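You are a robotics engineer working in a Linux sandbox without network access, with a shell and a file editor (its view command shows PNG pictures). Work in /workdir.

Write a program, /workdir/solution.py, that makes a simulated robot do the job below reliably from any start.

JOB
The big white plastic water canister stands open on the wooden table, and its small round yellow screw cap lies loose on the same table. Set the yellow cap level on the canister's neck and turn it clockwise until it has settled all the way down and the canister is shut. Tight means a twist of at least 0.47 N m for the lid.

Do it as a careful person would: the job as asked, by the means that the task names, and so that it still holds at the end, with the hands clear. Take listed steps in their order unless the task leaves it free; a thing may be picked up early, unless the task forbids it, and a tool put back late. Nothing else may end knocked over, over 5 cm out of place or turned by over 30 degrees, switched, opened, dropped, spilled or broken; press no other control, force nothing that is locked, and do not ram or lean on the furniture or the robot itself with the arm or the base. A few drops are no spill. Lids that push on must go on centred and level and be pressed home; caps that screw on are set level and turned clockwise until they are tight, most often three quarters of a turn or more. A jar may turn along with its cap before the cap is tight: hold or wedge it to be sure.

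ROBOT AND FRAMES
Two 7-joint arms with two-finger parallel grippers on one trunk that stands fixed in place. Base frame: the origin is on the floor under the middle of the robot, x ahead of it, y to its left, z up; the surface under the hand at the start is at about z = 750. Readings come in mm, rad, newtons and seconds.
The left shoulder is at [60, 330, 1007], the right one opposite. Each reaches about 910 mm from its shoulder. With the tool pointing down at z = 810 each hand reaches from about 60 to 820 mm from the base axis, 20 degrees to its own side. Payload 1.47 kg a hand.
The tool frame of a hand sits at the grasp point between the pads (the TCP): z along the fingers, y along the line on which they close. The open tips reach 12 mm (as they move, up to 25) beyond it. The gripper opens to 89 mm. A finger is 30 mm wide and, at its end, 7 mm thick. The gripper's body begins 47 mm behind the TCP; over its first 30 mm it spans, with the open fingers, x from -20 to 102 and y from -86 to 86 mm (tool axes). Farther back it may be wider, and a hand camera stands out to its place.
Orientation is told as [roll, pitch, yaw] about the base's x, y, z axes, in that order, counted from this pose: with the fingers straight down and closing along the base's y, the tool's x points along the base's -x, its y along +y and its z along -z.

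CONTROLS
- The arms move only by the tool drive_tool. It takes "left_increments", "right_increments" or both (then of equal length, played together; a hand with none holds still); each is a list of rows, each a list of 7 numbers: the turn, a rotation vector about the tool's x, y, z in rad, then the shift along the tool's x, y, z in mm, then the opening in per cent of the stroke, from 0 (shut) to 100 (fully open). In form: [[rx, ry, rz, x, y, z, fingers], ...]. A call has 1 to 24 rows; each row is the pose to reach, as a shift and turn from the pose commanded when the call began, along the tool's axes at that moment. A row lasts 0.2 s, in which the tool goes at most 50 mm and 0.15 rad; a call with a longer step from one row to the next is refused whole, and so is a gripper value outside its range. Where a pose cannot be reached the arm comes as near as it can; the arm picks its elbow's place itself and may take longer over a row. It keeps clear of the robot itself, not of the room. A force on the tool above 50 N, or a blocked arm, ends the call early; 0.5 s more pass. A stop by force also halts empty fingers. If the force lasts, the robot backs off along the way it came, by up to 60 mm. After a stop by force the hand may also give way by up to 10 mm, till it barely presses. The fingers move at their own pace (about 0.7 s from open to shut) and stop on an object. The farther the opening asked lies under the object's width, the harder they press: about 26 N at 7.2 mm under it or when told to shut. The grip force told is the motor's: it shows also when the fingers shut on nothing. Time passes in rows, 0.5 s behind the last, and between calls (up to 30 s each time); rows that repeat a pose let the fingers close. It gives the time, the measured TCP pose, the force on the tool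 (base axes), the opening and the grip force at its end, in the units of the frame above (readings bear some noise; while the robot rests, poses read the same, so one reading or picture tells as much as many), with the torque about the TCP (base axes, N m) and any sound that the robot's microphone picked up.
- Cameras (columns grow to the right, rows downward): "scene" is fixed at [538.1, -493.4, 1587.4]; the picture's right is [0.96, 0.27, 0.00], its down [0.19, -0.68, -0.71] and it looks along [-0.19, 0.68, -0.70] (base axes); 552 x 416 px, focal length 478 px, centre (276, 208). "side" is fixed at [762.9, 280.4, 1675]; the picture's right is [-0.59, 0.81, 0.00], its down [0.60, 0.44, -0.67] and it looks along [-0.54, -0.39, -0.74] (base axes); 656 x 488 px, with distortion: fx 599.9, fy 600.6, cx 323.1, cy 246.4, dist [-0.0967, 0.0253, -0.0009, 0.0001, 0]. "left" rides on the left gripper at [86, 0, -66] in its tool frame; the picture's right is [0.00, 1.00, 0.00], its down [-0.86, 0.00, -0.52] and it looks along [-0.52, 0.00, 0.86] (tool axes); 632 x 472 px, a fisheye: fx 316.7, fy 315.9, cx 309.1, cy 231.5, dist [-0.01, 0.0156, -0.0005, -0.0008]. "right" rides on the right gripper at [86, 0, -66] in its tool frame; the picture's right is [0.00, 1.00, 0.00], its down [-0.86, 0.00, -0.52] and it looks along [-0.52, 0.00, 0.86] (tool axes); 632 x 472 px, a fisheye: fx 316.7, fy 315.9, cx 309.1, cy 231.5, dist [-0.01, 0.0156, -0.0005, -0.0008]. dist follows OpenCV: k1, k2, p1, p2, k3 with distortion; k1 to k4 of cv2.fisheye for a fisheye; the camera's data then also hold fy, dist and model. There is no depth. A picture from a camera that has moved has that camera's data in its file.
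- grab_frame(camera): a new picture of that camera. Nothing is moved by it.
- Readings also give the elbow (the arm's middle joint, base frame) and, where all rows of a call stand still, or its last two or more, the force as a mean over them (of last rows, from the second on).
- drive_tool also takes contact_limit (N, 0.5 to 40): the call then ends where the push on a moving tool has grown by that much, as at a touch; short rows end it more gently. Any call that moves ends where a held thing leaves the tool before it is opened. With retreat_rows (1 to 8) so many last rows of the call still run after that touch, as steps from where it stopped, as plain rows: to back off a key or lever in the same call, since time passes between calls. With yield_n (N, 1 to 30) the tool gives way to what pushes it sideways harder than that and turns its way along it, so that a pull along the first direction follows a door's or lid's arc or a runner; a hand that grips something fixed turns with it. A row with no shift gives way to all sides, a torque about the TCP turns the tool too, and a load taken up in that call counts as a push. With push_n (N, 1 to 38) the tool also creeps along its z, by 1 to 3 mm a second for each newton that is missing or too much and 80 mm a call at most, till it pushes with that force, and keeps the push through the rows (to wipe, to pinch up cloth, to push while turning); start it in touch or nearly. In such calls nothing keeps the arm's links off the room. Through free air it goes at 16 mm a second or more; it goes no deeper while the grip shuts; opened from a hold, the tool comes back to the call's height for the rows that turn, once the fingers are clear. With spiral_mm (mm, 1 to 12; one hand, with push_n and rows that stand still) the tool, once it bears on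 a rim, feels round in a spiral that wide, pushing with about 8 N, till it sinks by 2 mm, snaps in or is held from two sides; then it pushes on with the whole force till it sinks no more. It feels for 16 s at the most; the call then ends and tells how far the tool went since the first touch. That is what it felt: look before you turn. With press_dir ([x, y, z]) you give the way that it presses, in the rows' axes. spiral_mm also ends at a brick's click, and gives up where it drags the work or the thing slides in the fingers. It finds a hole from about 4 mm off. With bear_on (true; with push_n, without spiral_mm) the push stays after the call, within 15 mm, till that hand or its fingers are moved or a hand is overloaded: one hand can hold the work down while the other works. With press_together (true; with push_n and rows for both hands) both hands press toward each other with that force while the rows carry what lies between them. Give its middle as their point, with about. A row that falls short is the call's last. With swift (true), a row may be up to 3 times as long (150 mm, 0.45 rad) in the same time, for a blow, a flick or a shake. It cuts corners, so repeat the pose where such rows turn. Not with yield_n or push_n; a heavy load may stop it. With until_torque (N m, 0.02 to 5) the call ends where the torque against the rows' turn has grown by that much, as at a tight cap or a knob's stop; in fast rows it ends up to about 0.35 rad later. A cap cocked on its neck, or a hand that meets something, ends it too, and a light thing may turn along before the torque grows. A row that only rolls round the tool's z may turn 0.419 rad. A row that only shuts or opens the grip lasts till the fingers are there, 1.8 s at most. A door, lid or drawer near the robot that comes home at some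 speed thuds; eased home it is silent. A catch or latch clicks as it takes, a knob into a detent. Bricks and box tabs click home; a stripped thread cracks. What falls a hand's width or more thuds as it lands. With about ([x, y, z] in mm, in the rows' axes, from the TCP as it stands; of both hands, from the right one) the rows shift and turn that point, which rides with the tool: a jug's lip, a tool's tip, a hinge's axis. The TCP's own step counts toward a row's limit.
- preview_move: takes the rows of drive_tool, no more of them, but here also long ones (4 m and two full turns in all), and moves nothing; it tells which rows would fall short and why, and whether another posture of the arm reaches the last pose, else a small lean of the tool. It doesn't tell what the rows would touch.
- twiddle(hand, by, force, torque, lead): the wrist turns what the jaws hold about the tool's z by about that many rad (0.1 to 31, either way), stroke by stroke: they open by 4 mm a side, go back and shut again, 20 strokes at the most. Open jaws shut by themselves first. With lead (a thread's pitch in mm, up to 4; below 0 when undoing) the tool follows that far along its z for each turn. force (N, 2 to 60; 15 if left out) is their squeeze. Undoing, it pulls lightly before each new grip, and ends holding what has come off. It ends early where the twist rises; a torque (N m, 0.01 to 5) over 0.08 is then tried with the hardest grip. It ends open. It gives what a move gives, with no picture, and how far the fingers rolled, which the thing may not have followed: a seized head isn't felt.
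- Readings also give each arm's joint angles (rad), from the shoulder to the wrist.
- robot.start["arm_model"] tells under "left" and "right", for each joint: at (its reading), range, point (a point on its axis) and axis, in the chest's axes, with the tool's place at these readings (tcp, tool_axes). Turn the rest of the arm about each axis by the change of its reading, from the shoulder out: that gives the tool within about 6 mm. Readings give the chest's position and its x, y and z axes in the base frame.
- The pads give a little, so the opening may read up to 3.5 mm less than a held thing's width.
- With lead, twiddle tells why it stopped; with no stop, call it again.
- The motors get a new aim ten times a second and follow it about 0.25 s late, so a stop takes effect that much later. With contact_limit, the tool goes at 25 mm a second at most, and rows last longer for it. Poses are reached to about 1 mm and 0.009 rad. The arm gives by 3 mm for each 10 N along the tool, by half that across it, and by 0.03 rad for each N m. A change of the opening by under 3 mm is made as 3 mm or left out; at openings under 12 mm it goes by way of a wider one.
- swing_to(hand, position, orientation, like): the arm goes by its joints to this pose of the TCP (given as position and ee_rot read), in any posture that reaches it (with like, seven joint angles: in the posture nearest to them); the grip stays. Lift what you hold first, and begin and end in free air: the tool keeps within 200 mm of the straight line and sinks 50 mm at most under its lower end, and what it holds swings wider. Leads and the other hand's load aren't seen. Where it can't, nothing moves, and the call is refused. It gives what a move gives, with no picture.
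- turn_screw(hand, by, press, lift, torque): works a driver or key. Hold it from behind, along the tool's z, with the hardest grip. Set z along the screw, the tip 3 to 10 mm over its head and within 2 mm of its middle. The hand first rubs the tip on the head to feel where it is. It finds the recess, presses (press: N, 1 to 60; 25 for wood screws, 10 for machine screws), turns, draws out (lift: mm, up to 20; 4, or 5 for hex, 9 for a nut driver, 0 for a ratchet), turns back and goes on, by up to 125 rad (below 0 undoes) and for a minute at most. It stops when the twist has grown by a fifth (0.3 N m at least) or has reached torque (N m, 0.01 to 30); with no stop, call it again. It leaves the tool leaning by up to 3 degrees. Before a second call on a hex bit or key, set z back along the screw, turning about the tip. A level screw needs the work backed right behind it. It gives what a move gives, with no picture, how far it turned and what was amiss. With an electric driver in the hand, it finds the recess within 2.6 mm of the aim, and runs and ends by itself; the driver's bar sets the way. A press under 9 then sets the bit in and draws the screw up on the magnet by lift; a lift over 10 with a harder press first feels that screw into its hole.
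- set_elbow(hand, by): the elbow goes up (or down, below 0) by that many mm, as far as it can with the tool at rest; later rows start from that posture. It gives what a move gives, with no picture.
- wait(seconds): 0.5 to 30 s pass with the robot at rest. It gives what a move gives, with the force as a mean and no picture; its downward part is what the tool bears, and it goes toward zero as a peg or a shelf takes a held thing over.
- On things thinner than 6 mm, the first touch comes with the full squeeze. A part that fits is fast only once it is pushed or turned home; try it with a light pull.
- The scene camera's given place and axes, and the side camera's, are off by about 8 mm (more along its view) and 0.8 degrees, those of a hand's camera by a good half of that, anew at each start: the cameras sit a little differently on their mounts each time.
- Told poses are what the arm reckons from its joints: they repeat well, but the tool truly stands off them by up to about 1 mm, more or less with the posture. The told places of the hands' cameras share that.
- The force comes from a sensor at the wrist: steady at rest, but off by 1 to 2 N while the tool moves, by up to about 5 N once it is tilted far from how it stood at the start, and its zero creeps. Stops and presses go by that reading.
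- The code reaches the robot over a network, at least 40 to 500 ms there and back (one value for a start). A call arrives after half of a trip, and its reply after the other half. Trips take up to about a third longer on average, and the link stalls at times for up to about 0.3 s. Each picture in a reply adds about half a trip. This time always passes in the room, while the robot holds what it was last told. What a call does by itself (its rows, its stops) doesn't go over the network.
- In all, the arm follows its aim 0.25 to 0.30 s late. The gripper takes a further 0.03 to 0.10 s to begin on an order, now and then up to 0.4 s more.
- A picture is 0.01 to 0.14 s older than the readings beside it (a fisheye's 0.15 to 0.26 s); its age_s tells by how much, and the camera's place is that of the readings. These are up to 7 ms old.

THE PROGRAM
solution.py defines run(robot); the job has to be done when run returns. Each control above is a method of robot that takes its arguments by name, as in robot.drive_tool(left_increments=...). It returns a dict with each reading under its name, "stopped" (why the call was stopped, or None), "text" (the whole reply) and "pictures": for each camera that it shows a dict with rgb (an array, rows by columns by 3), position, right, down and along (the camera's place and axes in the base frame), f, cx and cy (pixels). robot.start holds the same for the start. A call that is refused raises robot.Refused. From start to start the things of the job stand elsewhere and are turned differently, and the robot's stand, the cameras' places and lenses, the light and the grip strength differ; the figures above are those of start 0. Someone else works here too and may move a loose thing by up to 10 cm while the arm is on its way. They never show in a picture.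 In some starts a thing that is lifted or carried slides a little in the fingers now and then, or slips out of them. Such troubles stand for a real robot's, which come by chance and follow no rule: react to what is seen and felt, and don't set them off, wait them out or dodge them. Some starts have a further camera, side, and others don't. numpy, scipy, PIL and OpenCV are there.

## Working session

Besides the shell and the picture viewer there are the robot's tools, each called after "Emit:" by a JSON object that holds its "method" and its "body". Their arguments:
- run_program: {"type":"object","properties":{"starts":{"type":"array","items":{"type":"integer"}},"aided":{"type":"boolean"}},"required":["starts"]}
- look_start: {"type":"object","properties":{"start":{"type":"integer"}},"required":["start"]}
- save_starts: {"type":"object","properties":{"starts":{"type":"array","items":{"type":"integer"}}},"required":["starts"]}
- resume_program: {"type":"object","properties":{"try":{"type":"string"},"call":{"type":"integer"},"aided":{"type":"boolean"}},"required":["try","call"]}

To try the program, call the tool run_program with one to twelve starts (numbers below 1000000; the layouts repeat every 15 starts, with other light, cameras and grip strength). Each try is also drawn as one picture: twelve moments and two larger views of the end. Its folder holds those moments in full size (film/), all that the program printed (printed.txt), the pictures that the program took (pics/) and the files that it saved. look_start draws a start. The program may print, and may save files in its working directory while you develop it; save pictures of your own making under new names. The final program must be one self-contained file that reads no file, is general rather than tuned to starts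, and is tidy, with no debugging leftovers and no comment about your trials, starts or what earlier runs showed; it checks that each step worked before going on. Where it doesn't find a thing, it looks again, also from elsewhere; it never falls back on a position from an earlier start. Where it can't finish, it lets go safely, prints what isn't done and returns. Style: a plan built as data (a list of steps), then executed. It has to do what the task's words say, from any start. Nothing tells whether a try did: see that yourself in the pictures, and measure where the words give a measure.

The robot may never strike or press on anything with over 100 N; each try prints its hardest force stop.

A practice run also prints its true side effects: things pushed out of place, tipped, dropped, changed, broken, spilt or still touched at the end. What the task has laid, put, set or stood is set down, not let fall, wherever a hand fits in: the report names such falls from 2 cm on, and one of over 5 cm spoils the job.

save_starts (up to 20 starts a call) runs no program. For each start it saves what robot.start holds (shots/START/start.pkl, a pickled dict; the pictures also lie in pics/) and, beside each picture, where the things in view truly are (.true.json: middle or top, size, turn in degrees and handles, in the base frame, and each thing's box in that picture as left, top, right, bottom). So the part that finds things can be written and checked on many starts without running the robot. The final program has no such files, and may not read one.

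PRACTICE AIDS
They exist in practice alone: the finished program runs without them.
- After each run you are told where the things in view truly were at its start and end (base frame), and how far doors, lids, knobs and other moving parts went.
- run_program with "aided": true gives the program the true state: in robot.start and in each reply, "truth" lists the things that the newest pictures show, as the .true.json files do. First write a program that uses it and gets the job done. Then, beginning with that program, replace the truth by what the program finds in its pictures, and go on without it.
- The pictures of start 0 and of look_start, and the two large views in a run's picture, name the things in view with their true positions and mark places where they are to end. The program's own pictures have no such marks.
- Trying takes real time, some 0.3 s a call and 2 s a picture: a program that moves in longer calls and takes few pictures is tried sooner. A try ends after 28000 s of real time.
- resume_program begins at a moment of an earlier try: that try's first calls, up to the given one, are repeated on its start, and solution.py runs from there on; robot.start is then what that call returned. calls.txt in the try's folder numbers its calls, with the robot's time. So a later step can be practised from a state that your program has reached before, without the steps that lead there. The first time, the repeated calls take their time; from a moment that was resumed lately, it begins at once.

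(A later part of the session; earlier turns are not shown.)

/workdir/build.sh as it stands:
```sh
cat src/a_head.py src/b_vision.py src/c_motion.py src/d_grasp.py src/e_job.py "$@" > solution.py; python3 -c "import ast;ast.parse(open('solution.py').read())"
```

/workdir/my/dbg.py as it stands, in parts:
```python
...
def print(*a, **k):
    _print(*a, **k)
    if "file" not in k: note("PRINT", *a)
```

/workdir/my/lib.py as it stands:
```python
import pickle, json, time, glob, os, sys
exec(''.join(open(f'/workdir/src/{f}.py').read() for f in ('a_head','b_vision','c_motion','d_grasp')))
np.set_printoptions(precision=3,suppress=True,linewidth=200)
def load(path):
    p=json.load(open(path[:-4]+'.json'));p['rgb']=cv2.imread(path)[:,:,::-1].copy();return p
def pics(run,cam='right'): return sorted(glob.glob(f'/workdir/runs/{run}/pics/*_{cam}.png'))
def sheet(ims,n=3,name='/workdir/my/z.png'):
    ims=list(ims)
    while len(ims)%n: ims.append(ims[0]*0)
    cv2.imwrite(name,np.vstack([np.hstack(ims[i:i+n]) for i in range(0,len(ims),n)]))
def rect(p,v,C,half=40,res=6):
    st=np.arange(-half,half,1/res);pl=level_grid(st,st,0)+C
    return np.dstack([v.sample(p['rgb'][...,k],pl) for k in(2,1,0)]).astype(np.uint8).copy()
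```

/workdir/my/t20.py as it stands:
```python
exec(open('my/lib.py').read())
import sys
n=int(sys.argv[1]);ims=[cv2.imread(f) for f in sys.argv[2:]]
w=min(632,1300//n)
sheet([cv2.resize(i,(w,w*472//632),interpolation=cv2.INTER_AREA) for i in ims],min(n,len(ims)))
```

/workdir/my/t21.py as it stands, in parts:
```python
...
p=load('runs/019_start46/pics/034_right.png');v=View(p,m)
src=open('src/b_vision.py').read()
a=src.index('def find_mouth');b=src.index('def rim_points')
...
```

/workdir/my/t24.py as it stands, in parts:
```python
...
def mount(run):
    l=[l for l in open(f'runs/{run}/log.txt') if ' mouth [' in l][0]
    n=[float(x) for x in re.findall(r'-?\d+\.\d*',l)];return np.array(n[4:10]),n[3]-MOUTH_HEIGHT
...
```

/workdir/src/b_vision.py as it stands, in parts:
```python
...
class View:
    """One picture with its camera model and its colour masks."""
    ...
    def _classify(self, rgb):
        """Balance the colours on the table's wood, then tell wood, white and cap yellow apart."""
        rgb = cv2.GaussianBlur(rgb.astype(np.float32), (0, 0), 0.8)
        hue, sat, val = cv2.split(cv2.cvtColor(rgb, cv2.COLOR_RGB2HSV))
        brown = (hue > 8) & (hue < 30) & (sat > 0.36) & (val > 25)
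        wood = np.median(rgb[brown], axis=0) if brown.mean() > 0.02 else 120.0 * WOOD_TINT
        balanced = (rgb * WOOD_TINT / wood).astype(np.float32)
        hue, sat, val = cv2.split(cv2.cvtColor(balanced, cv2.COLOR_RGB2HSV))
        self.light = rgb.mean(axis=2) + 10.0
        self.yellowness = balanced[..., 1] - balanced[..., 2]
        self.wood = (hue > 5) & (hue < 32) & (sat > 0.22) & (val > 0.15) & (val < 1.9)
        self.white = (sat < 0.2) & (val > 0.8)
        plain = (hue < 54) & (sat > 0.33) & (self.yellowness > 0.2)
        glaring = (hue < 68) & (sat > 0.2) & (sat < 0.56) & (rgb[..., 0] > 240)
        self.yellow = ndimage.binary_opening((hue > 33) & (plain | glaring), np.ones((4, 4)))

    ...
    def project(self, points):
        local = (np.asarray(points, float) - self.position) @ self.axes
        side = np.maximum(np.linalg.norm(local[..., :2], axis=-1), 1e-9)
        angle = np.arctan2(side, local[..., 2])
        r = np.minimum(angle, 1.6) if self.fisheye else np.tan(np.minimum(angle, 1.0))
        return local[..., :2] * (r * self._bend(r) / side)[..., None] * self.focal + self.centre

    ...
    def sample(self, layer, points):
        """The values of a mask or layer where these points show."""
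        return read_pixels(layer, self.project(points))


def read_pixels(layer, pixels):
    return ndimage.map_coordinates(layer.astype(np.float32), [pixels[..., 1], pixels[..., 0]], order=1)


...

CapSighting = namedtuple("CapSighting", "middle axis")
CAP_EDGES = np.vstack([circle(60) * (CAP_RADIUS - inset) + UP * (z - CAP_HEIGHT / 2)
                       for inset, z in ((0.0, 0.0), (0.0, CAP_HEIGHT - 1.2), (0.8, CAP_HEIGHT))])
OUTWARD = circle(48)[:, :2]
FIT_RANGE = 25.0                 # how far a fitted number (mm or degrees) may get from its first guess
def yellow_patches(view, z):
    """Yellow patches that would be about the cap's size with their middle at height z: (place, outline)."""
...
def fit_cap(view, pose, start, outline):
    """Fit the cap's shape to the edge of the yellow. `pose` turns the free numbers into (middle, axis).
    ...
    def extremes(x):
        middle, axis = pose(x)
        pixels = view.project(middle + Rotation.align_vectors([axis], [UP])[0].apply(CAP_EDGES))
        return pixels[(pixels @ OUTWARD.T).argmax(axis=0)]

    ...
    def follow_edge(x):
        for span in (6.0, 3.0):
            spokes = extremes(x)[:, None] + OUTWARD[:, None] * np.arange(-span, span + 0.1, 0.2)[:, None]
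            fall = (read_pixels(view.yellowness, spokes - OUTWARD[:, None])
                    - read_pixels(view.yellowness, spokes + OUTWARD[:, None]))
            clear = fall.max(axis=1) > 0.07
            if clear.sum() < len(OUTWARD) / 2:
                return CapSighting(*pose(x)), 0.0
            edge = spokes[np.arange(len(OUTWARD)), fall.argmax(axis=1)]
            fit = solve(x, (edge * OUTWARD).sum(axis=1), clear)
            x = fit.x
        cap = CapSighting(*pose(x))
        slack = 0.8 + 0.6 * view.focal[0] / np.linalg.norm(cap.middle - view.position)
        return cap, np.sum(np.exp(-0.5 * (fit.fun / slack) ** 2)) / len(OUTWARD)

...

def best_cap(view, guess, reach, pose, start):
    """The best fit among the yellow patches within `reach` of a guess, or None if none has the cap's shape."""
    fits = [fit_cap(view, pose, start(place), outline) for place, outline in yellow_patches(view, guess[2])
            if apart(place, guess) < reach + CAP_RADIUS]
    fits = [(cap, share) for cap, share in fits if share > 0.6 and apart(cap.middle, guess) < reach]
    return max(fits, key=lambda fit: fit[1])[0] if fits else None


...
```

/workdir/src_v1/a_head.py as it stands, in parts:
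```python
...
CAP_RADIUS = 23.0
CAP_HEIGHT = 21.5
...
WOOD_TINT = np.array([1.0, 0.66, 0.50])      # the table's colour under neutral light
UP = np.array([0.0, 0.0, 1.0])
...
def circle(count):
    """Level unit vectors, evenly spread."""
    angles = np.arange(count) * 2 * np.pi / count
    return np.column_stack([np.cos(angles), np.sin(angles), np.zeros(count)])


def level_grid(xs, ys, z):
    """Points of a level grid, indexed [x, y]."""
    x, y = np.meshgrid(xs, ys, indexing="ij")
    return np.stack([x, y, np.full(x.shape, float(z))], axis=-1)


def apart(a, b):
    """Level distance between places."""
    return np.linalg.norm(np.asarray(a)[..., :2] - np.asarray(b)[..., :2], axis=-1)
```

Emit:
{"method": "run_program", "body": {"starts": [96,97,98,99,100,101,102,103,104,105,106,107]}}

```text
start 96: the program ran to its end; ended at 107 s after 53 calls; force stops 0; side effects: none; picture: runs/029_start96/film.png
truly, at the start (base frame, mm): deionised water jug middle [462.0, 130.0, 884.0], turned -92.0 degrees
truly, at the end (base frame, mm): deionised water jug middle [462.0, 130.0, 884.0], turned -92.0 degrees; lid middle [462.0, 130.0, 1011.0], turned 68.0 degrees; small spray bottle trigger middle [475.0, -615.0, 930.0], turned to -0.0 degrees (shut 0.0, open 20.0)
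truly, parts that move: small spray bottle trigger turns from 0 (shut) to 20 (open) degrees: -0 at the start, -0 to -0 on the way, -0 at the end
The cap is on the canister and tight.

start 97: the program ran to its end; ended at 99 s after 54 calls; force stops 0; side effects: none; picture: runs/029_start97/film.png
truly, at the start (base frame, mm): deionised water jug middle [512.0, 95.0, 884.0], turned 143.0 degrees
truly, at the end (base frame, mm): deionised water jug middle [512.0, 95.0, 884.0], turned 143.0 degrees; lid middle [512.0, 95.0, 1011.0], turned 50.0 degrees
The cap is on the canister and tight.

start 98: the program ran to its end; ended at 100 s after 54 calls; force stops 0; side effects: none; picture: runs/029_start98/film.png
truly, at the start (base frame, mm): deionised water jug middle [548.0, 56.0, 884.0], turned -94.0 degrees
truly, at the end (base frame, mm): deionised water jug middle [548.0, 56.0, 884.0], turned -94.0 degrees
The cap is on the canister and tight.

start 99: the program ran to its end; ended at 91 s after 50 calls; force stops 0; side effects: none; picture: runs/029_start99/film.png
truly, at the start (base frame, mm): deionised water jug middle [562.0, 38.0, 884.0], turned -81.0 degrees
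truly, at the end (base frame, mm): deionised water jug middle [562.0, 38.0, 884.0], turned -81.0 degrees
The cap is on the canister and tight.

start 100: the program ran to its end; ended at 97 s after 53 calls; force stops 0; side effects: none; picture: runs/029_start100/film.png
truly, at the start (base frame, mm): deionised water jug middle [464.0, 33.0, 884.0], turned 76.0 degrees
truly, at the end (base frame, mm): deionised water jug middle [464.0, 33.0, 884.0], turned 76.0 degrees; lid middle [464.0, 33.0, 1011.0], turned 132.0 degrees
The cap is on the canister and tight.

start 101: the program ran to its end; ended at 101 s after 53 calls; force stops 0; side effects: none; picture: runs/029_start101/film.png
truly, at the start (base frame, mm): deionised water jug middle [506.0, 68.0, 884.0], turned -91.0 degrees
truly, at the end (base frame, mm): deionised water jug middle [506.0, 68.0, 884.0], turned -91.0 degrees; lid middle [506.0, 68.0, 1011.0], turned 73.0 degrees
The cap is on the canister and tight.

start 102: the program ran to its end; ended at 113 s after 56 calls; force stops 0; side effects: none; picture: runs/029_start102/film.png
truly, at the start (base frame, mm): deionised water jug middle [455.0, 36.0, 884.0], turned -37.0 degrees
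truly, at the end (base frame, mm): deionised water jug middle [455.0, 36.0, 884.0], turned -37.0 degrees; lid middle [455.0, 36.0, 1011.0], turned 83.0 degrees
The cap is on the canister and tight.

start 103: the program ran to its end; ended at 107 s after 57 calls; force stops 0; side effects: none; picture: runs/029_start103/film.png
truly, at the start (base frame, mm): deionised water jug middle [474.0, 42.0, 884.0], turned 95.0 degrees
truly, at the end (base frame, mm): deionised water jug middle [474.0, 42.0, 884.0], turned 95.0 degrees; lid middle [474.0, 42.0, 1011.0], turned -111.0 degrees
The cap is on the canister and tight.

start 104: the program ran to its end; ended at 100 s after 55 calls; force stops 0; side effects: none; picture: runs/029_start104/film.png
truly, at the start (base frame, mm): deionised water jug middle [497.0, 108.0, 884.0], turned -58.0 degrees
truly, at the end (base frame, mm): deionised water jug middle [497.0, 108.0, 884.0], turned -58.0 degrees; lid middle [497.0, 108.0, 1011.0], turned 100.0 degrees
The cap is on the canister and tight.

start 105: the program ran to its end; ended at 106 s after 55 calls; force stops 0; side effects: none; picture: runs/029_start105/film.png
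truly, at the start (base frame, mm): deionised water jug middle [493.0, 84.0, 884.0], turned 61.0 degrees
truly, at the end (base frame, mm): deionised water jug middle [493.0, 85.0, 884.0], turned 60.0 degrees; lid middle [493.0, 85.0, 1011.0], turned 123.0 degrees
The cap is on the canister and tight.

start 106: the program ran to its end; ended at 111 s after 55 calls; force stops 0; side effects: none; picture: runs/029_start106/film.png
truly, at the start (base frame, mm): deionised water jug middle [498.0, 49.0, 884.0], turned -94.0 degrees
truly, at the end (base frame, mm): deionised water jug middle [498.0, 49.0, 884.0], turned -94.0 degrees; lid middle [498.0, 49.0, 1011.0], turned 65.0 degrees
The cap is on the canister and tight.

start 107: the program ran to its end; ended at 116 s after 58 calls; force stops 0; side effects: none; picture: runs/029_start107/film.png
truly, at the start (base frame, mm): deionised water jug middle [514.0, 57.0, 884.0], turned -106.0 degrees
truly, at the end (base frame, mm): deionised water jug middle [514.0, 57.0, 884.0], turned -106.0 degrees; lid middle [514.0, 57.0, 1011.0], turned 98.0 degrees
The cap is on the canister and tight.
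```

Emit:
{"method": "run_program", "body": {"starts": [108,109,110,111,112,113,114,115,116,117,118,119]}}

```text
start 108: the program ran to its end; ended at 118 s after 54 calls; force stops 0; side effects: none; picture: runs/030_start108/film.png
truly, at the start (base frame, mm): deionised water jug middle [496.0, 87.0, 884.0], turned 34.0 degrees
truly, at the end (base frame, mm): deionised water jug middle [496.0, 87.0, 884.0], turned 34.0 degrees; lid middle [496.0, 87.0, 1011.0], turned 106.0 degrees
The cap is on the canister and tight.

start 109: the program ran to its end; ended at 100 s after 54 calls; force stops 0; side effects: none; picture: runs/030_start109/film.png
truly, at the start (base frame, mm): deionised water jug middle [510.0, 83.0, 884.0], turned 16.0 degrees
truly, at the end (base frame, mm): deionised water jug middle [510.0, 83.0, 884.0], turned 16.0 degrees; lid middle [510.0, 83.0, 1011.0], turned 97.0 degrees
The cap is on the canister and tight.

start 110: the program ran to its end; ended at 120 s after 55 calls; force stops 0; side effects: none; picture: runs/030_start110/film.png
truly, at the start (base frame, mm): deionised water jug middle [456.0, 142.0, 884.0], turned -180.0 degrees; shoe stacker middle [591.0, -195.0, 824.0], turned -92.0 degrees; lid middle [460.0, 30.0, 761.0], turned -90.0 degrees
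truly, at the end (base frame, mm): deionised water jug middle [456.0, 142.0, 884.0], turned -180.0 degrees; lid middle [456.0, 142.0, 1011.0], turned -93.0 degrees; small spray bottle trigger middle [475.0, -515.0, 930.0], turned to -0.0 degrees (shut 0.0, open 20.0)
truly, parts that move: small spray bottle trigger turns from 0 (shut) to 20 (open) degrees: -0 at the start, -0 to -0 on the way, -0 at the end
The cap is on the canister and tight.

start 111: the program ran to its end; ended at 104 s after 53 calls; force stops 0; side effects: none; picture: runs/030_start111/film.png
truly, at the start (base frame, mm): deionised water jug middle [462.0, 130.0, 884.0], turned -92.0 degrees; lid middle [460.0, -70.0, 761.0], turned -90.0 degrees; shoe stacker middle [591.0, -295.0, 824.0], turned -92.0 degrees
truly, at the end (base frame, mm): deionised water jug middle [462.0, 130.0, 884.0], turned -93.0 degrees; lid middle [462.0, 130.0, 1011.0], turned 69.0 degrees; small spray bottle trigger middle [475.0, -615.0, 930.0], turned to -0.0 degrees (shut 0.0, open 20.0)
truly, parts that move: small spray bottle trigger turns from 0 (shut) to 20 (open) degrees: -0 at the start, -0 to -0 on the way, -0 at the end
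The cap is on the canister and tight.

start 112: the program ran to its end; ended at 108 s after 57 calls; force stops 0; side effects: none; picture: runs/030_start112/film.png
truly, at the start (base frame, mm): deionised water jug middle [512.0, 95.0, 884.0], turned 143.0 degrees
truly, at the end (base frame, mm): deionised water jug middle [512.0, 95.0, 884.0], turned 143.0 degrees; lid middle [512.0, 95.0, 1011.0], turned 66.0 degrees
The cap is on the canister and tight.

start 113: the program ran to its end; ended at 106 s after 51 calls; force stops 0; side effects: none; picture: runs/030_start113/film.png
truly, at the start (base frame, mm): deionised water jug middle [548.0, 56.0, 884.0], turned -94.0 degrees
truly, at the end (base frame, mm): deionised water jug middle [548.0, 56.0, 884.0], turned -96.0 degrees
The cap is on the canister and tight.

start 114: the program ran to its end; ended at 103 s after 55 calls; force stops 0; side effects: none; picture: runs/030_start114/film.png
truly, at the start (base frame, mm): deionised water jug middle [562.0, 38.0, 884.0], turned -81.0 degrees
truly, at the end (base frame, mm): deionised water jug middle [562.0, 37.0, 884.0], turned -83.0 degrees
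The cap is on the canister and tight.

start 115: the program ran to its end; ended at 116 s after 56 calls; force stops 0; side effects: none; picture: runs/030_start115/film.png
truly, at the start (base frame, mm): deionised water jug middle [464.0, 33.0, 884.0], turned 76.0 degrees; lid middle [460.0, -170.0, 761.0], turned -90.0 degrees
truly, at the end (base frame, mm): deionised water jug middle [464.0, 33.0, 884.0], turned 76.0 degrees; lid middle [464.0, 33.0, 1011.0], turned 124.0 degrees
The cap is on the canister and tight.

start 116: the program ran to its end; ended at 135 s after 56 calls; force stops 0; side effects: none; picture: runs/030_start116/film.png
truly, at the start (base frame, mm): deionised water jug middle [506.0, 68.0, 884.0], turned -91.0 degrees
truly, at the end (base frame, mm): deionised water jug middle [506.0, 68.0, 884.0], turned -92.0 degrees; lid middle [506.0, 68.0, 1011.0], turned 76.0 degrees
The cap is on the canister and tight.

start 117: the program ran to its end; ended at 109 s after 54 calls; force stops 0; side effects: none; picture: runs/030_start117/film.png
truly, at the start (base frame, mm): deionised water jug middle [455.0, 36.0, 884.0], turned -37.0 degrees
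truly, at the end (base frame, mm): deionised water jug middle [455.0, 36.0, 884.0], turned -37.0 degrees; lid middle [455.0, 36.0, 1011.0], turned 83.0 degrees
The cap is on the canister and tight.

start 118: the program ran to its end; ended at 102 s after 53 calls; force stops 0; side effects: none; picture: runs/030_start118/film.png
truly, at the start (base frame, mm): deionised water jug middle [474.0, 42.0, 884.0], turned 95.0 degrees
truly, at the end (base frame, mm): deionised water jug middle [474.0, 42.0, 884.0], turned 94.0 degrees; lid middle [474.0, 42.0, 1011.0], turned -107.0 degrees
The cap is on the canister and tight.

start 119: the program ran to its end; ended at 100 s after 56 calls; force stops 0; side effects: none; picture: runs/030_start119/film.png
truly, at the start (base frame, mm): deionised water jug middle [497.0, 108.0, 884.0], turned -58.0 degrees
truly, at the end (base frame, mm): deionised water jug middle [497.0, 108.0, 884.0], turned -60.0 degrees; lid middle [497.0, 108.0, 1011.0], turned 101.0 degrees
The cap is on the canister and tight.
```

```bash
cd /workdir && python3 my/anom.py 029;python3 my/anom.py 030
```

```text
96 tw 0.67/0.74x6
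97 tw 0.64/0.68x6
98 tw 0.63/0.68x5
99 tw 0.62/0.71x5
100 tw 0.67/0.74x6
101 hand(-0,12,0deg); tw 0.66/0.72x6
102 tw 0.62/0.69x5
103 views4; tw 0.61/0.68x5
104 tw 0.61/0.65x6
105 spiral[-0.1, -1.1, -15.6] 5s; tw 0.73/0.81x7
106 tw 0.69/0.76x6
107 overhead None; overhead None; tw 0.69/0.76x6
108 tw 0.61/0.7x5
109 hand(-0,5,1deg); tw 0.74/0.8x7
110 lean0.35; hand(-1,23,0deg); spiral[1.3, 0.9, -15.2] 6s; tw 0.67/0.73x6
111 tw 0.62/0.65x5
112 tw 0.64/0.69x6
113 tw 0.63/0.64x5
114 tw 0.66/0.75x7
115 spiral[0.0, -0.9, -15.5] 4s; tw 0.68/0.74x6
116 spiral[0.5, 0.2, -0.2] 19s; tw 0.65/0.68x5
117 tw 0.63/0.68x5
118 lean0.17; tw 0.61/0.62x6
119 hand(-0,10,0deg); tw 0.64/0.66x6
```

```bash
cd /workdir && grep -E "overhead" runs/029_start107/log.txt;  sed -n '/hover/,/regrip/p' runs/030_start116/log.txt | cut -c1-230; python3 my/t20.py 3 $(ls runs/029_start107/pics/*_right.png | sed -n 7,9p) $(ls runs/030_start116/pics/*_right.png | sed -n 11,13p)
```

```text
  32.9 overhead [ 511.51 -170.92  761.36] None
  34.9 overhead [ 509.95 -179.86  761.36] None
  36.8 overhead [ 510.99 -168.68  761.36] [ 510.14 -170.32  761.36]
  61.8 hover mouth (array([0.74, 0.1 , 0.  ]), 44)
  69.0      stop: stopped in row 6 (right hand): the force on the tool changed by as much as was asked; the commanded pose now lies on the row's line, as far along as t
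  69.0 in hand [-0.59 -0.33 17.26] 0.61 46.8
  69.0    depth [-0.84 -0.06 -0.2 ]
  88.4       the right tool went since the first touch: [0.5, 0.2, -0.2]
  88.4 in hand [-0.79 -0.32 17.27] 1.06 46.8
  88.4    depth [-0.61 -0.22 15.92]
  94.2 on neck (array([-0.03, -0.1 ,  0.44]), array([ 0.03, -0.  ,  1.  ]), np.float64(15.477694192444005))
 101.8    regrip 46.8 [1.7, 2.1, -0.2] 27.8
```

View /workdir/my/z.png

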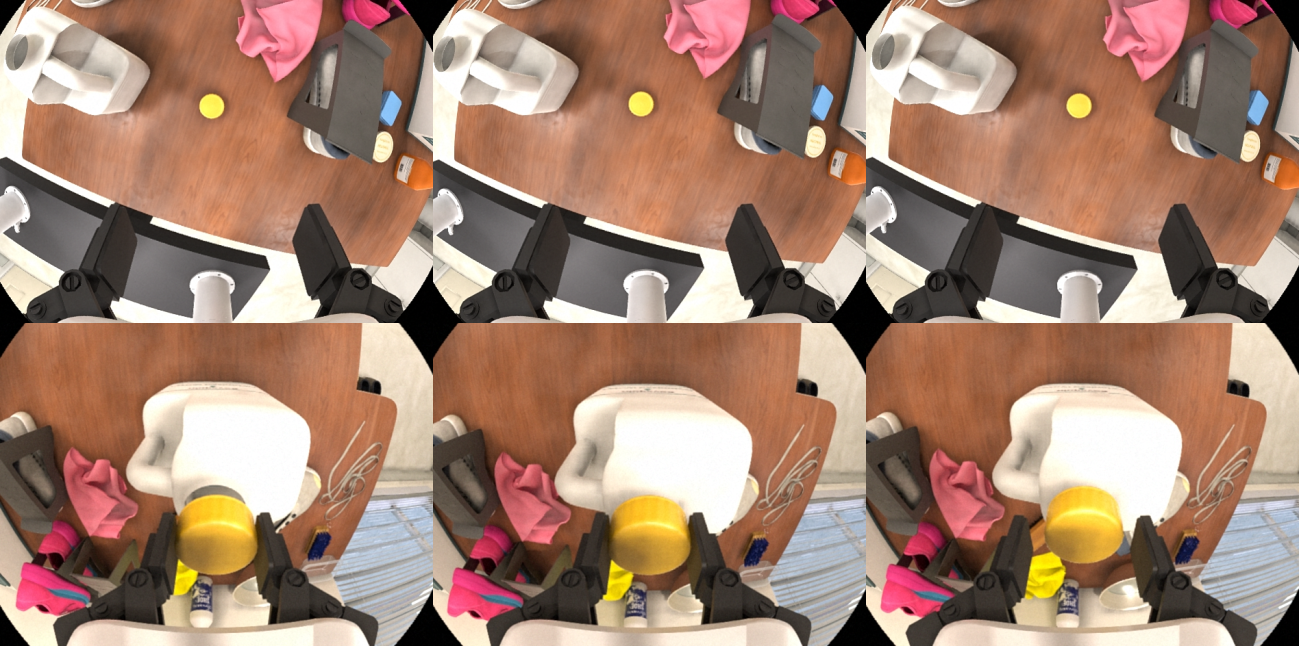

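```bash
cd /workdir && cat > my/t25.py <<'E'
exec(open('my/t24.py').read().split("if __name__")[0])
import colorsys
out=[]
for d in sorted(glob.glob('runs/02[4569]_start*')+glob.glob('runs/030_start*')):
    run=d[5:];m,tz=mount(run);P=pics(run)
    l=[l for l in open(d+'/log.txt') if 'overhead' in l and 'None' not in l][0];n=[float(x) for x in re.findall(r'-?\d+\.\d*',l)];C=np.array(n[4:7])
    p=load(P[6]);v=View(p,m)
    rgb=cv2.GaussianBlur(p['rgb'].astype(np.float32),(0,0),0.8)
    hue,sat,val=cv2.split(cv2.cvtColor(rgb,cv2.COLOR_RGB2HSV));brown=(hue>8)&(hue<30)&(sat>.36)&(val>25);wood=np.median(rgb[brown],axis=0)
    b=(rgb*WOOD_TINT/wood).astype(np.float32);h,s,_=cv2.split(cv2.cvtColor(b,cv2.COLOR_RGB2HSV))
    pts=C+UP*10+np.vstack([circle(12)*r for r in (6,12,17)])
    out.append((np.median(v.sample(h,pts)),np.median(v.sample(s,pts)),v.sample(v.yellow,pts).mean(),*[np.median(v.sample(rgb[...,k],pts)) for k in range(3)],*wood,int(run.split('start')[1])))
out=np.array(sorted(out));np.set_printoptions(precision=2);print(out[[0,1,2,15,30]]);print(out[-12:])
E
python3 my/t25.py
```

```text
[[ 42.97   0.78   1.   234.38 187.89  52.52 122.11  82.99  61.83  70.  ]
 [ 43.69   0.77   1.   198.04 153.97  42.58 110.16  71.26  50.9  114.  ]
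 [ 43.83   0.78   1.   213.61 161.94  45.34 111.    70.4   52.55 102.  ]
 [ 44.39   0.79   1.   162.98 121.86  28.9   91.93  57.17  40.06  88.  ]
 [ 45.2    0.75   1.   246.28 210.81  67.3  129.57  89.67  69.31  72.  ]]
[[ 47.03   0.71   1.   241.59 228.71  82.63 132.85  98.03  78.15  98.  ]
 [ 47.18   0.78   1.   254.38 193.69  47.76 163.84  99.06  68.91 110.  ]
 [ 47.7    0.75   1.   254.38 204.39  57.98 144.15  90.07  65.15  60.  ]
 [ 47.86   0.68   1.   241.67 211.72  79.43 133.27  89.26  68.34  66.  ]
 [ 48.81   0.64   1.   244.12 207.27  77.18 138.52  88.04  60.7  111.  ]
 [ 48.98   0.71   1.   254.17 207.    67.7  146.2   90.44  67.99  78.  ]
 [ 49.48   0.73   1.   254.6  230.41  75.35 145.18  99.49  78.98 106.  ]
 [ 49.81   0.72   1.   254.21 220.19  67.09 154.05 100.42  73.52  64.  ]
 [ 50.24   0.68   1.   254.1  214.2   68.65 154.41  96.27  65.06 116.  ]
 [ 50.51   0.72   1.   254.43 213.47  65.49 151.06  94.64  69.99  74.  ]
 [ 51.49   0.65   0.94 254.39 219.9   78.36 160.2  100.65  70.39  99.  ]
 [ 57.47   0.63   0.   254.46 244.97  90.42 176.86 115.68  84.14 107.  ]]
```

```bash
cd /workdir && cat > my/t26.py <<'E'
exec(open('my/t24.py').read().split("if __name__")[0])
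ims=[]
for run,k in (('029_start107',6),('029_start107',-4),('030_start116',10),('029_start99',9),('025_start74',9),('024_start64',9)):
    p=load(pics(run)[k]);rgb=cv2.GaussianBlur(p['rgb'].astype(np.float32),(0,0),0.8)
    hue,sat,val=cv2.split(cv2.cvtColor(rgb,cv2.COLOR_RGB2HSV));brown=(hue>8)&(hue<30)&(sat>.36)&(val>25);wood=np.median(rgb[brown],axis=0)
    b=(rgb*WOOD_TINT/wood).astype(np.float32);h,s,_=cv2.split(cv2.cvtColor(b,cv2.COLOR_RGB2HSV))
    v=View(p);new=ndimage.binary_opening((h>33)&(h<68)&(s>0.2)&(s<0.72)&(rgb[...,0]>240),np.ones((4,4)))
    im=p['rgb'][:,:,::-1].copy();im[v.yellow]=(0,0,255);im[new&~v.yellow]=(255,0,0)
    cl=(h>54)&(h<70)&(s>0.5)
    if cl.any(): print(run,np.percentile(s[cl],[5,50,95]),np.percentile(rgb[...,0][cl],[5,50,95]))
    ims.append(cv2.resize(im,(432,324)))
sheet(ims,3)
E
python3 my/t26.py
```

```text
029_start107 [0.532 0.623 0.72 ] [  0.404 254.295 254.945]
029_start107 [0.585 0.883 0.999] [ 90.541 245.929 254.947]
030_start116 [0.546 0.776 0.999] [176.679 253.118 254.907]
029_start99 [0.541 0.885 0.999] [161.195 248.205 254.946]
025_start74 [0.521 0.702 0.953] [0.056 0.324 0.8  ]
024_start64 [0.523 0.683 0.95 ] [0.078 0.383 1.165]
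```

View /workdir/my/z.png

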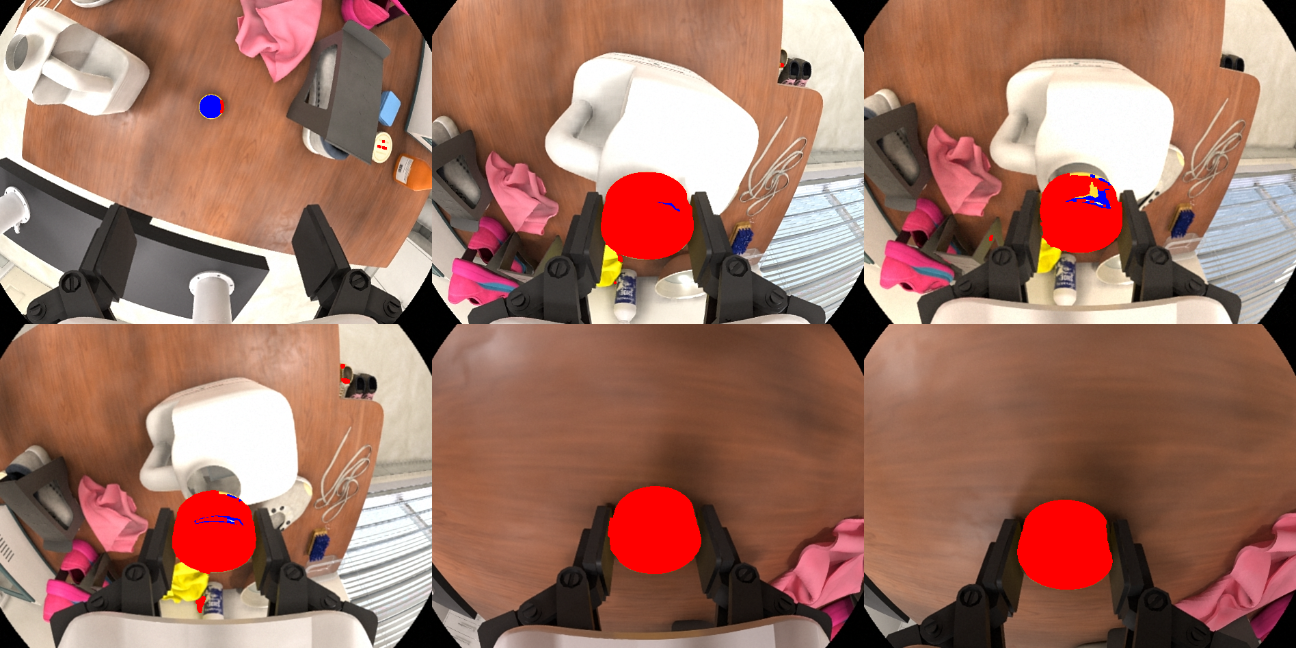

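```bash
cd /workdir && rm -rf src_v2 && cp -r src src_v2 && python3 - <<'E'
s=open('src/b_vision.py').read()
s=s.replace("(sat < 0.56) & (rgb","(sat < 0.74) & (rgb")
s=s.replace('CapSighting = namedtuple("CapSighting", "middle axis")\n','CapSighting = namedtuple("CapSighting", "middle axis")      # the axis points from the open end to the closed one\n')
a=s.index("def best_cap(")
s=s[:a]+'''def best_cap(view, guess, reach, models):
    """The best fit among the yellow patches within `reach` of a guess, or None if none has the cap's shape.

    Each model is a pair: the `pose` for fit_cap, and what gives its `start` from a patch's place.
    """
    fits = [fit_cap(view, pose, start(place), outline) for place, outline in yellow_patches(view, guess[2])
            if apart(place, guess) < reach + CAP_RADIUS for pose, start in models]
    fits = [(cap, share) for cap, share in fits if share > 0.6 and apart(cap.middle, guess) < reach]
    return max(fits, key=lambda fit: fit[1])[0] if fits else None


def lying_cap(view, guess, reach, table_z):
    """The cap on the table within `reach` of a guess, flat or on its side, or None. Its ends are not told apart."""
    def flat(x):
        return np.r_[x, table_z + CAP_HEIGHT / 2], UP

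    def on_side(x):
        return np.r_[x[:2], table_z + CAP_RADIUS], Rotation.from_euler("z", x[2], degrees=True).apply([1.0, 0.0, 0.0])

    models = [(on_side, lambda place, turn=turn: np.r_[place[:2], turn]) for turn in (0.0, 45.0, 90.0, 135.0)]
    return best_cap(view, guess, reach, [(flat, lambda place: place[:2])] + models)


def free_cap(view, middle, axis=UP):
    """The cap near a guess of its middle and axis, free to shift and to tip, or None."""
    frame = turn_up_to(axis)

    def pose(x):
        return x[:3], (frame * Rotation.from_rotvec([*x[3:], 0.0], degrees=True)).apply(UP)

    return best_cap(view, middle, FIT_RANGE, [(pose, lambda _: np.r_[middle, 0.0, 0.0])])


def closed_end(view, cap):
    """The way to the cap's closed end. The open end shows as a light rim around a darker wall."""
    facing = cap.axis * np.sign(cap.axis @ (view.position - cap.middle))
    spokes = turn_up_to(facing).apply(circle(24))[:, None] * (CAP_RADIUS + np.arange(-9.0, 0.1, 0.5))[:, None]
    light = view.sample(view.light, cap.middle + facing * CAP_HEIGHT / 2 + spokes)
    wall, rim = light[:, :-6].min(axis=1), light[:, -6:].max(axis=1)
    return -facing if np.median(wall / rim) < 0.82 else facing
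'''
s=s.replace("Rotation.align_vectors([axis], [UP])[0].apply(CAP_EDGES)","turn_up_to(axis).apply(CAP_EDGES)")
open('src/b_vision.py','w').write(s)
s=open('src/a_head.py').read()
s=s.replace('''def level_grid(''','''def turn_up_to(axis):
    """The shortest turn that takes the vertical to this direction."""
    return Rotation.align_vectors([axis], [UP])[0]


def level_grid(''')
open('src/a_head.py','w').write(s)
E
cat > my/t27.py <<'E'
exec(open('my/t24.py').read().split("if __name__")[0])
old={}
exec(''.join(open(f'/workdir/src_v2/{f}.py').read() for f in ('a_head','b_vision')),old)
m,tz=mount('027_start6')
P=pics('027_start6')
t=time.time();v=View(load(P[-2]),m);c=lying_cap(v,np.array([467,-81,761.]),160,tz);print('overhead side',c,time.time()-t)
for f in P[-6:-2]+P[-1:]+pics('028_start6')[-9:-7]:
    v=View(load(f),m);k=free_cap(v,c.middle,c.axis);print(f[-14:],k and (k.middle,k.axis,closed_end(v,k),round(k.axis@(v.position-k.middle)/np.linalg.norm(v.position-k.middle),2)))
P=pics('028_start6');v=View(load(P[-1]),m);c=lying_cap(v,np.array([467,-81,761.]),160,tz);print('overhead down',c,closed_end(v,c))
for f in P[-5:-1]:
    v=View(load(f),m);k=free_cap(v,c.middle,c.axis);print(f[-14:],k and (k.middle,k.axis,closed_end(v,k)))
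D=[]
for d in sorted(glob.glob('runs/029_start*')+glob.glob('runs/030_start*')):
    run=d[5:];m,tz=mount(run);P=pics(run)
    l=[l for l in open(d+'/log.txt') if 'overhead' in l and 'None' not in l][0];n=[float(x) for x in re.findall(r'-?\d+\.\d*',l)];C=np.array(n[4:7])
    v=View(load(P[6]),m);c=lying_cap(v,C,160,tz)
    if c is None or c.axis[2]<1: print(run,'overhead',c)
    for f in P[7:]:
        p=load(f);v=View(p,m);tool=v.told_axes@np.array([[0,1,0],[-.857,0,-.515],[-.515,0,.857]]);g=v.told_position+tool@np.array([-86,0,66+16.5])
        if g[2]<900: g=C
        elif g[2]>1045 and f==P[-1]: g[2]=1011
        a=old['free_cap'](old['View'](p,m),g,tool[:,1]);b=free_cap(v,g)
        if (a is None)!=(b is None): print(run,f[-14:],a,b)
        elif a: D.append(np.r_[tool.T@(b.middle-a.middle),np.degrees(b.axis-a.axis)@tool[:,:2],closed_end(v,b)[2]])
D=np.array(D);print(len(D),D.mean(0),D.std(0),np.abs(D).max(0),D[:,-1].min())
E
python3 my/t27.py
```

```text
overhead side CapSighting(middle=array([470.852, -82.075, 774.   ]), axis=array([0.839, 0.544, 0.   ])) 0.20395684242248535
/040_right.png (array([470.443, -82.071, 775.38 ]), array([0.838, 0.546, 0.001]), array([0.838, 0.546, 0.001]), np.float64(0.5))
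/043_right.png (array([469.894, -83.19 , 773.291]), array([0.845, 0.535, 0.   ]), array([-0.845, -0.535, -0.   ]), np.float64(-0.03))
/047_right.png (array([470.186, -82.803, 774.088]), array([ 0.838,  0.546, -0.008]), array([-0.838, -0.546,  0.008]), np.float64(-0.01))
/051_right.png (array([468.386, -83.24 , 775.661]), array([0.845, 0.535, 0.   ]), array([0.845, 0.535, 0.   ]), np.float64(-0.44))
/060_right.png (array([469.876, -82.923, 773.024]), array([ 0.845,  0.535, -0.013]), array([-0.845, -0.535,  0.013]), np.float64(-0.09))
/064_right.png (array([470.173, -82.366, 773.398]), array([ 0.842,  0.539, -0.002]), array([-0.842, -0.539,  0.002]), np.float64(-0.09))
/067_right.png (array([469.714, -82.921, 774.49 ]), array([0.84 , 0.542, 0.005]), array([0.84 , 0.542, 0.005]), np.float64(-0.13))
overhead down CapSighting(middle=array([469.527, -78.094, 774.   ]), axis=array([-0.721,  0.693,  0.   ])) [ 0.721 -0.693 -0.   ]
/080_right.png (array([470.066, -78.666, 765.011]), array([-0.628,  0.559, -0.541]), array([-0.628,  0.559, -0.541]))
/083_right.png (array([467.721, -78.736, 764.495]), array([-0.735,  0.505,  0.452]), array([-0.735,  0.505,  0.452]))
/087_right.png (array([469.294, -80.702, 763.441]), array([-0.667,  0.544, -0.509]), array([ 0.667, -0.544,  0.509]))
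/089_right.png (array([468.215, -80.042, 760.873]), array([-0.619,  0.578, -0.533]), array([-0.619,  0.578, -0.533]))
192 [ 0.001 -0.021  0.001  0.008 -0.416  0.968] [0.115 0.056 0.157 0.438 0.829 0.248] [1.102 0.494 1.564 2.393 3.141 1.   ] -0.9999783072615002
```

```bash
cd /workdir && python3 - <<'E'
s=open('src/b_vision.py').read()
s=s.replace('''                    - read_pixels(view.yellowness, spokes + OUTWARD[:, None]))
''','''                    - read_pixels(view.yellowness, spokes + OUTWARD[:, None]))
            fall *= 1.0 - read_pixels(view.yellow, spokes + 3.0 * OUTWARD[:, None])
''')
s=s.replace('''    light = view.sample(view.light, cap.middle + facing * CAP_HEIGHT / 2 + spokes)
    wall, rim = light[:, :-6].min(axis=1), light[:, -6:].max(axis=1)
    return -facing if np.median(wall / rim) < 0.82 else facing
''','''    profiles = np.array([view.sample(layer, cap.middle + facing * CAP_HEIGHT / 2 + spokes)
                         for layer in (view.light, view.yellowness)])
    darker = profiles[..., :-6].min(axis=2) < 0.82 * profiles[..., -6:].max(axis=2)
    return -facing if darker.all(axis=0).mean() > 0.5 else facing
''')
open('src/b_vision.py','w').write(s)
E
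python3 my/t27.py
```

```text
overhead side CapSighting(middle=array([470.851, -82.074, 774.   ]), axis=array([0.839, 0.544, 0.   ])) 0.21059536933898926
/040_right.png (array([470.442, -82.071, 775.38 ]), array([0.838, 0.546, 0.001]), array([0.838, 0.546, 0.001]), np.float64(0.5))
/043_right.png (array([469.894, -83.19 , 773.291]), array([0.845, 0.535, 0.   ]), array([-0.845, -0.535, -0.   ]), np.float64(-0.03))
/047_right.png (array([470.185, -82.802, 774.088]), array([ 0.838,  0.546, -0.008]), array([-0.838, -0.546,  0.008]), np.float64(-0.01))
/051_right.png (array([468.386, -83.24 , 775.661]), array([0.845, 0.535, 0.   ]), array([-0.845, -0.535, -0.   ]), np.float64(-0.44))
/060_right.png (array([469.872, -82.927, 773.057]), array([ 0.845,  0.535, -0.013]), array([-0.845, -0.535,  0.013]), np.float64(-0.09))
/064_right.png (array([470.173, -82.366, 773.398]), array([ 0.842,  0.539, -0.002]), array([-0.842, -0.539,  0.002]), np.float64(-0.09))
/067_right.png (array([469.713, -82.927, 774.508]), array([0.84 , 0.542, 0.005]), array([0.84 , 0.542, 0.005]), np.float64(-0.13))
overhead down CapSighting(middle=array([469.527, -78.094, 774.   ]), axis=array([-0.721,  0.693,  0.   ])) [ 0.721 -0.693 -0.   ]
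/080_right.png (array([470.096, -78.724, 764.891]), array([-0.63 ,  0.558, -0.54 ]), array([-0.63 ,  0.558, -0.54 ]))
/083_right.png (array([467.721, -78.736, 764.495]), array([-0.735,  0.505,  0.452]), array([-0.735,  0.505,  0.452]))
/087_right.png (array([469.294, -80.702, 763.441]), array([-0.667,  0.544, -0.509]), array([ 0.667, -0.544,  0.509]))
/089_right.png (array([468.224, -80.036, 760.874]), array([-0.619,  0.579, -0.53 ]), array([ 0.619, -0.579,  0.53 ]))
192 [ 0.028 -0.015 -0.036 -0.045 -0.367  1.   ] [0.176 0.094 0.254 0.434 1.176 0.001] [ 1.851  1.029  2.743  2.035 11.125  1.   ] 0.9805647113981047
```

```bash
cd /workdir && cat > my/t28.py <<'E'
exec(open('my/t24.py').read().split("if __name__")[0])
m,tz=mount('027_start6')
ims=[]
_f=fit_cap
def fit_cap(*a):
    r=_f(*a);print('   ',r[0].middle,r[0].axis,round(r[1],2));return r
for f,C in ((pics('028_start6')[-1],[469,-79,761.]),(pics('028_start6')[-5],[469,-79,761.]),('runs/027_start6/pics/051_right.png',[469,-83,774.])):
    p=load(f);v=View(p,m);C=np.array(C)
    if len(ims)==0: lying_cap(v,C,160,tz)
    u=v.project(C).astype(int);h=int(35*v.focal[0]/np.linalg.norm(C-v.position))
    cr=lambda a:cv2.resize(a[u[1]-h:u[1]+h,u[0]-h:u[0]+h],(300,300),interpolation=cv2.INTER_NEAREST)
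    g=lambda a:cv2.cvtColor(np.clip(a,0,255).astype(np.uint8),cv2.COLOR_GRAY2BGR)
    ims+=[cr(p['rgb'][:,:,::-1].copy()),cr(g(v.yellowness*250)),cr(g(v.yellow*255.)),cr(g(v.light*1.5))]
sheet(ims,4)
E
python3 my/t28.py
```

```text
    [469.172 -79.365 761.75 ] [0. 0. 1.] 0.7
    [470.399 -78.519 774.   ] [ 1.    -0.024  0.   ] 0.82
    [470.929 -78.121 774.   ] [0.703 0.711 0.   ] 0.79
    [470.493 -78.246 774.   ] [-0.124  0.992  0.   ] 0.86
    [469.527 -78.094 774.   ] [-0.721  0.693  0.   ] 0.91
```

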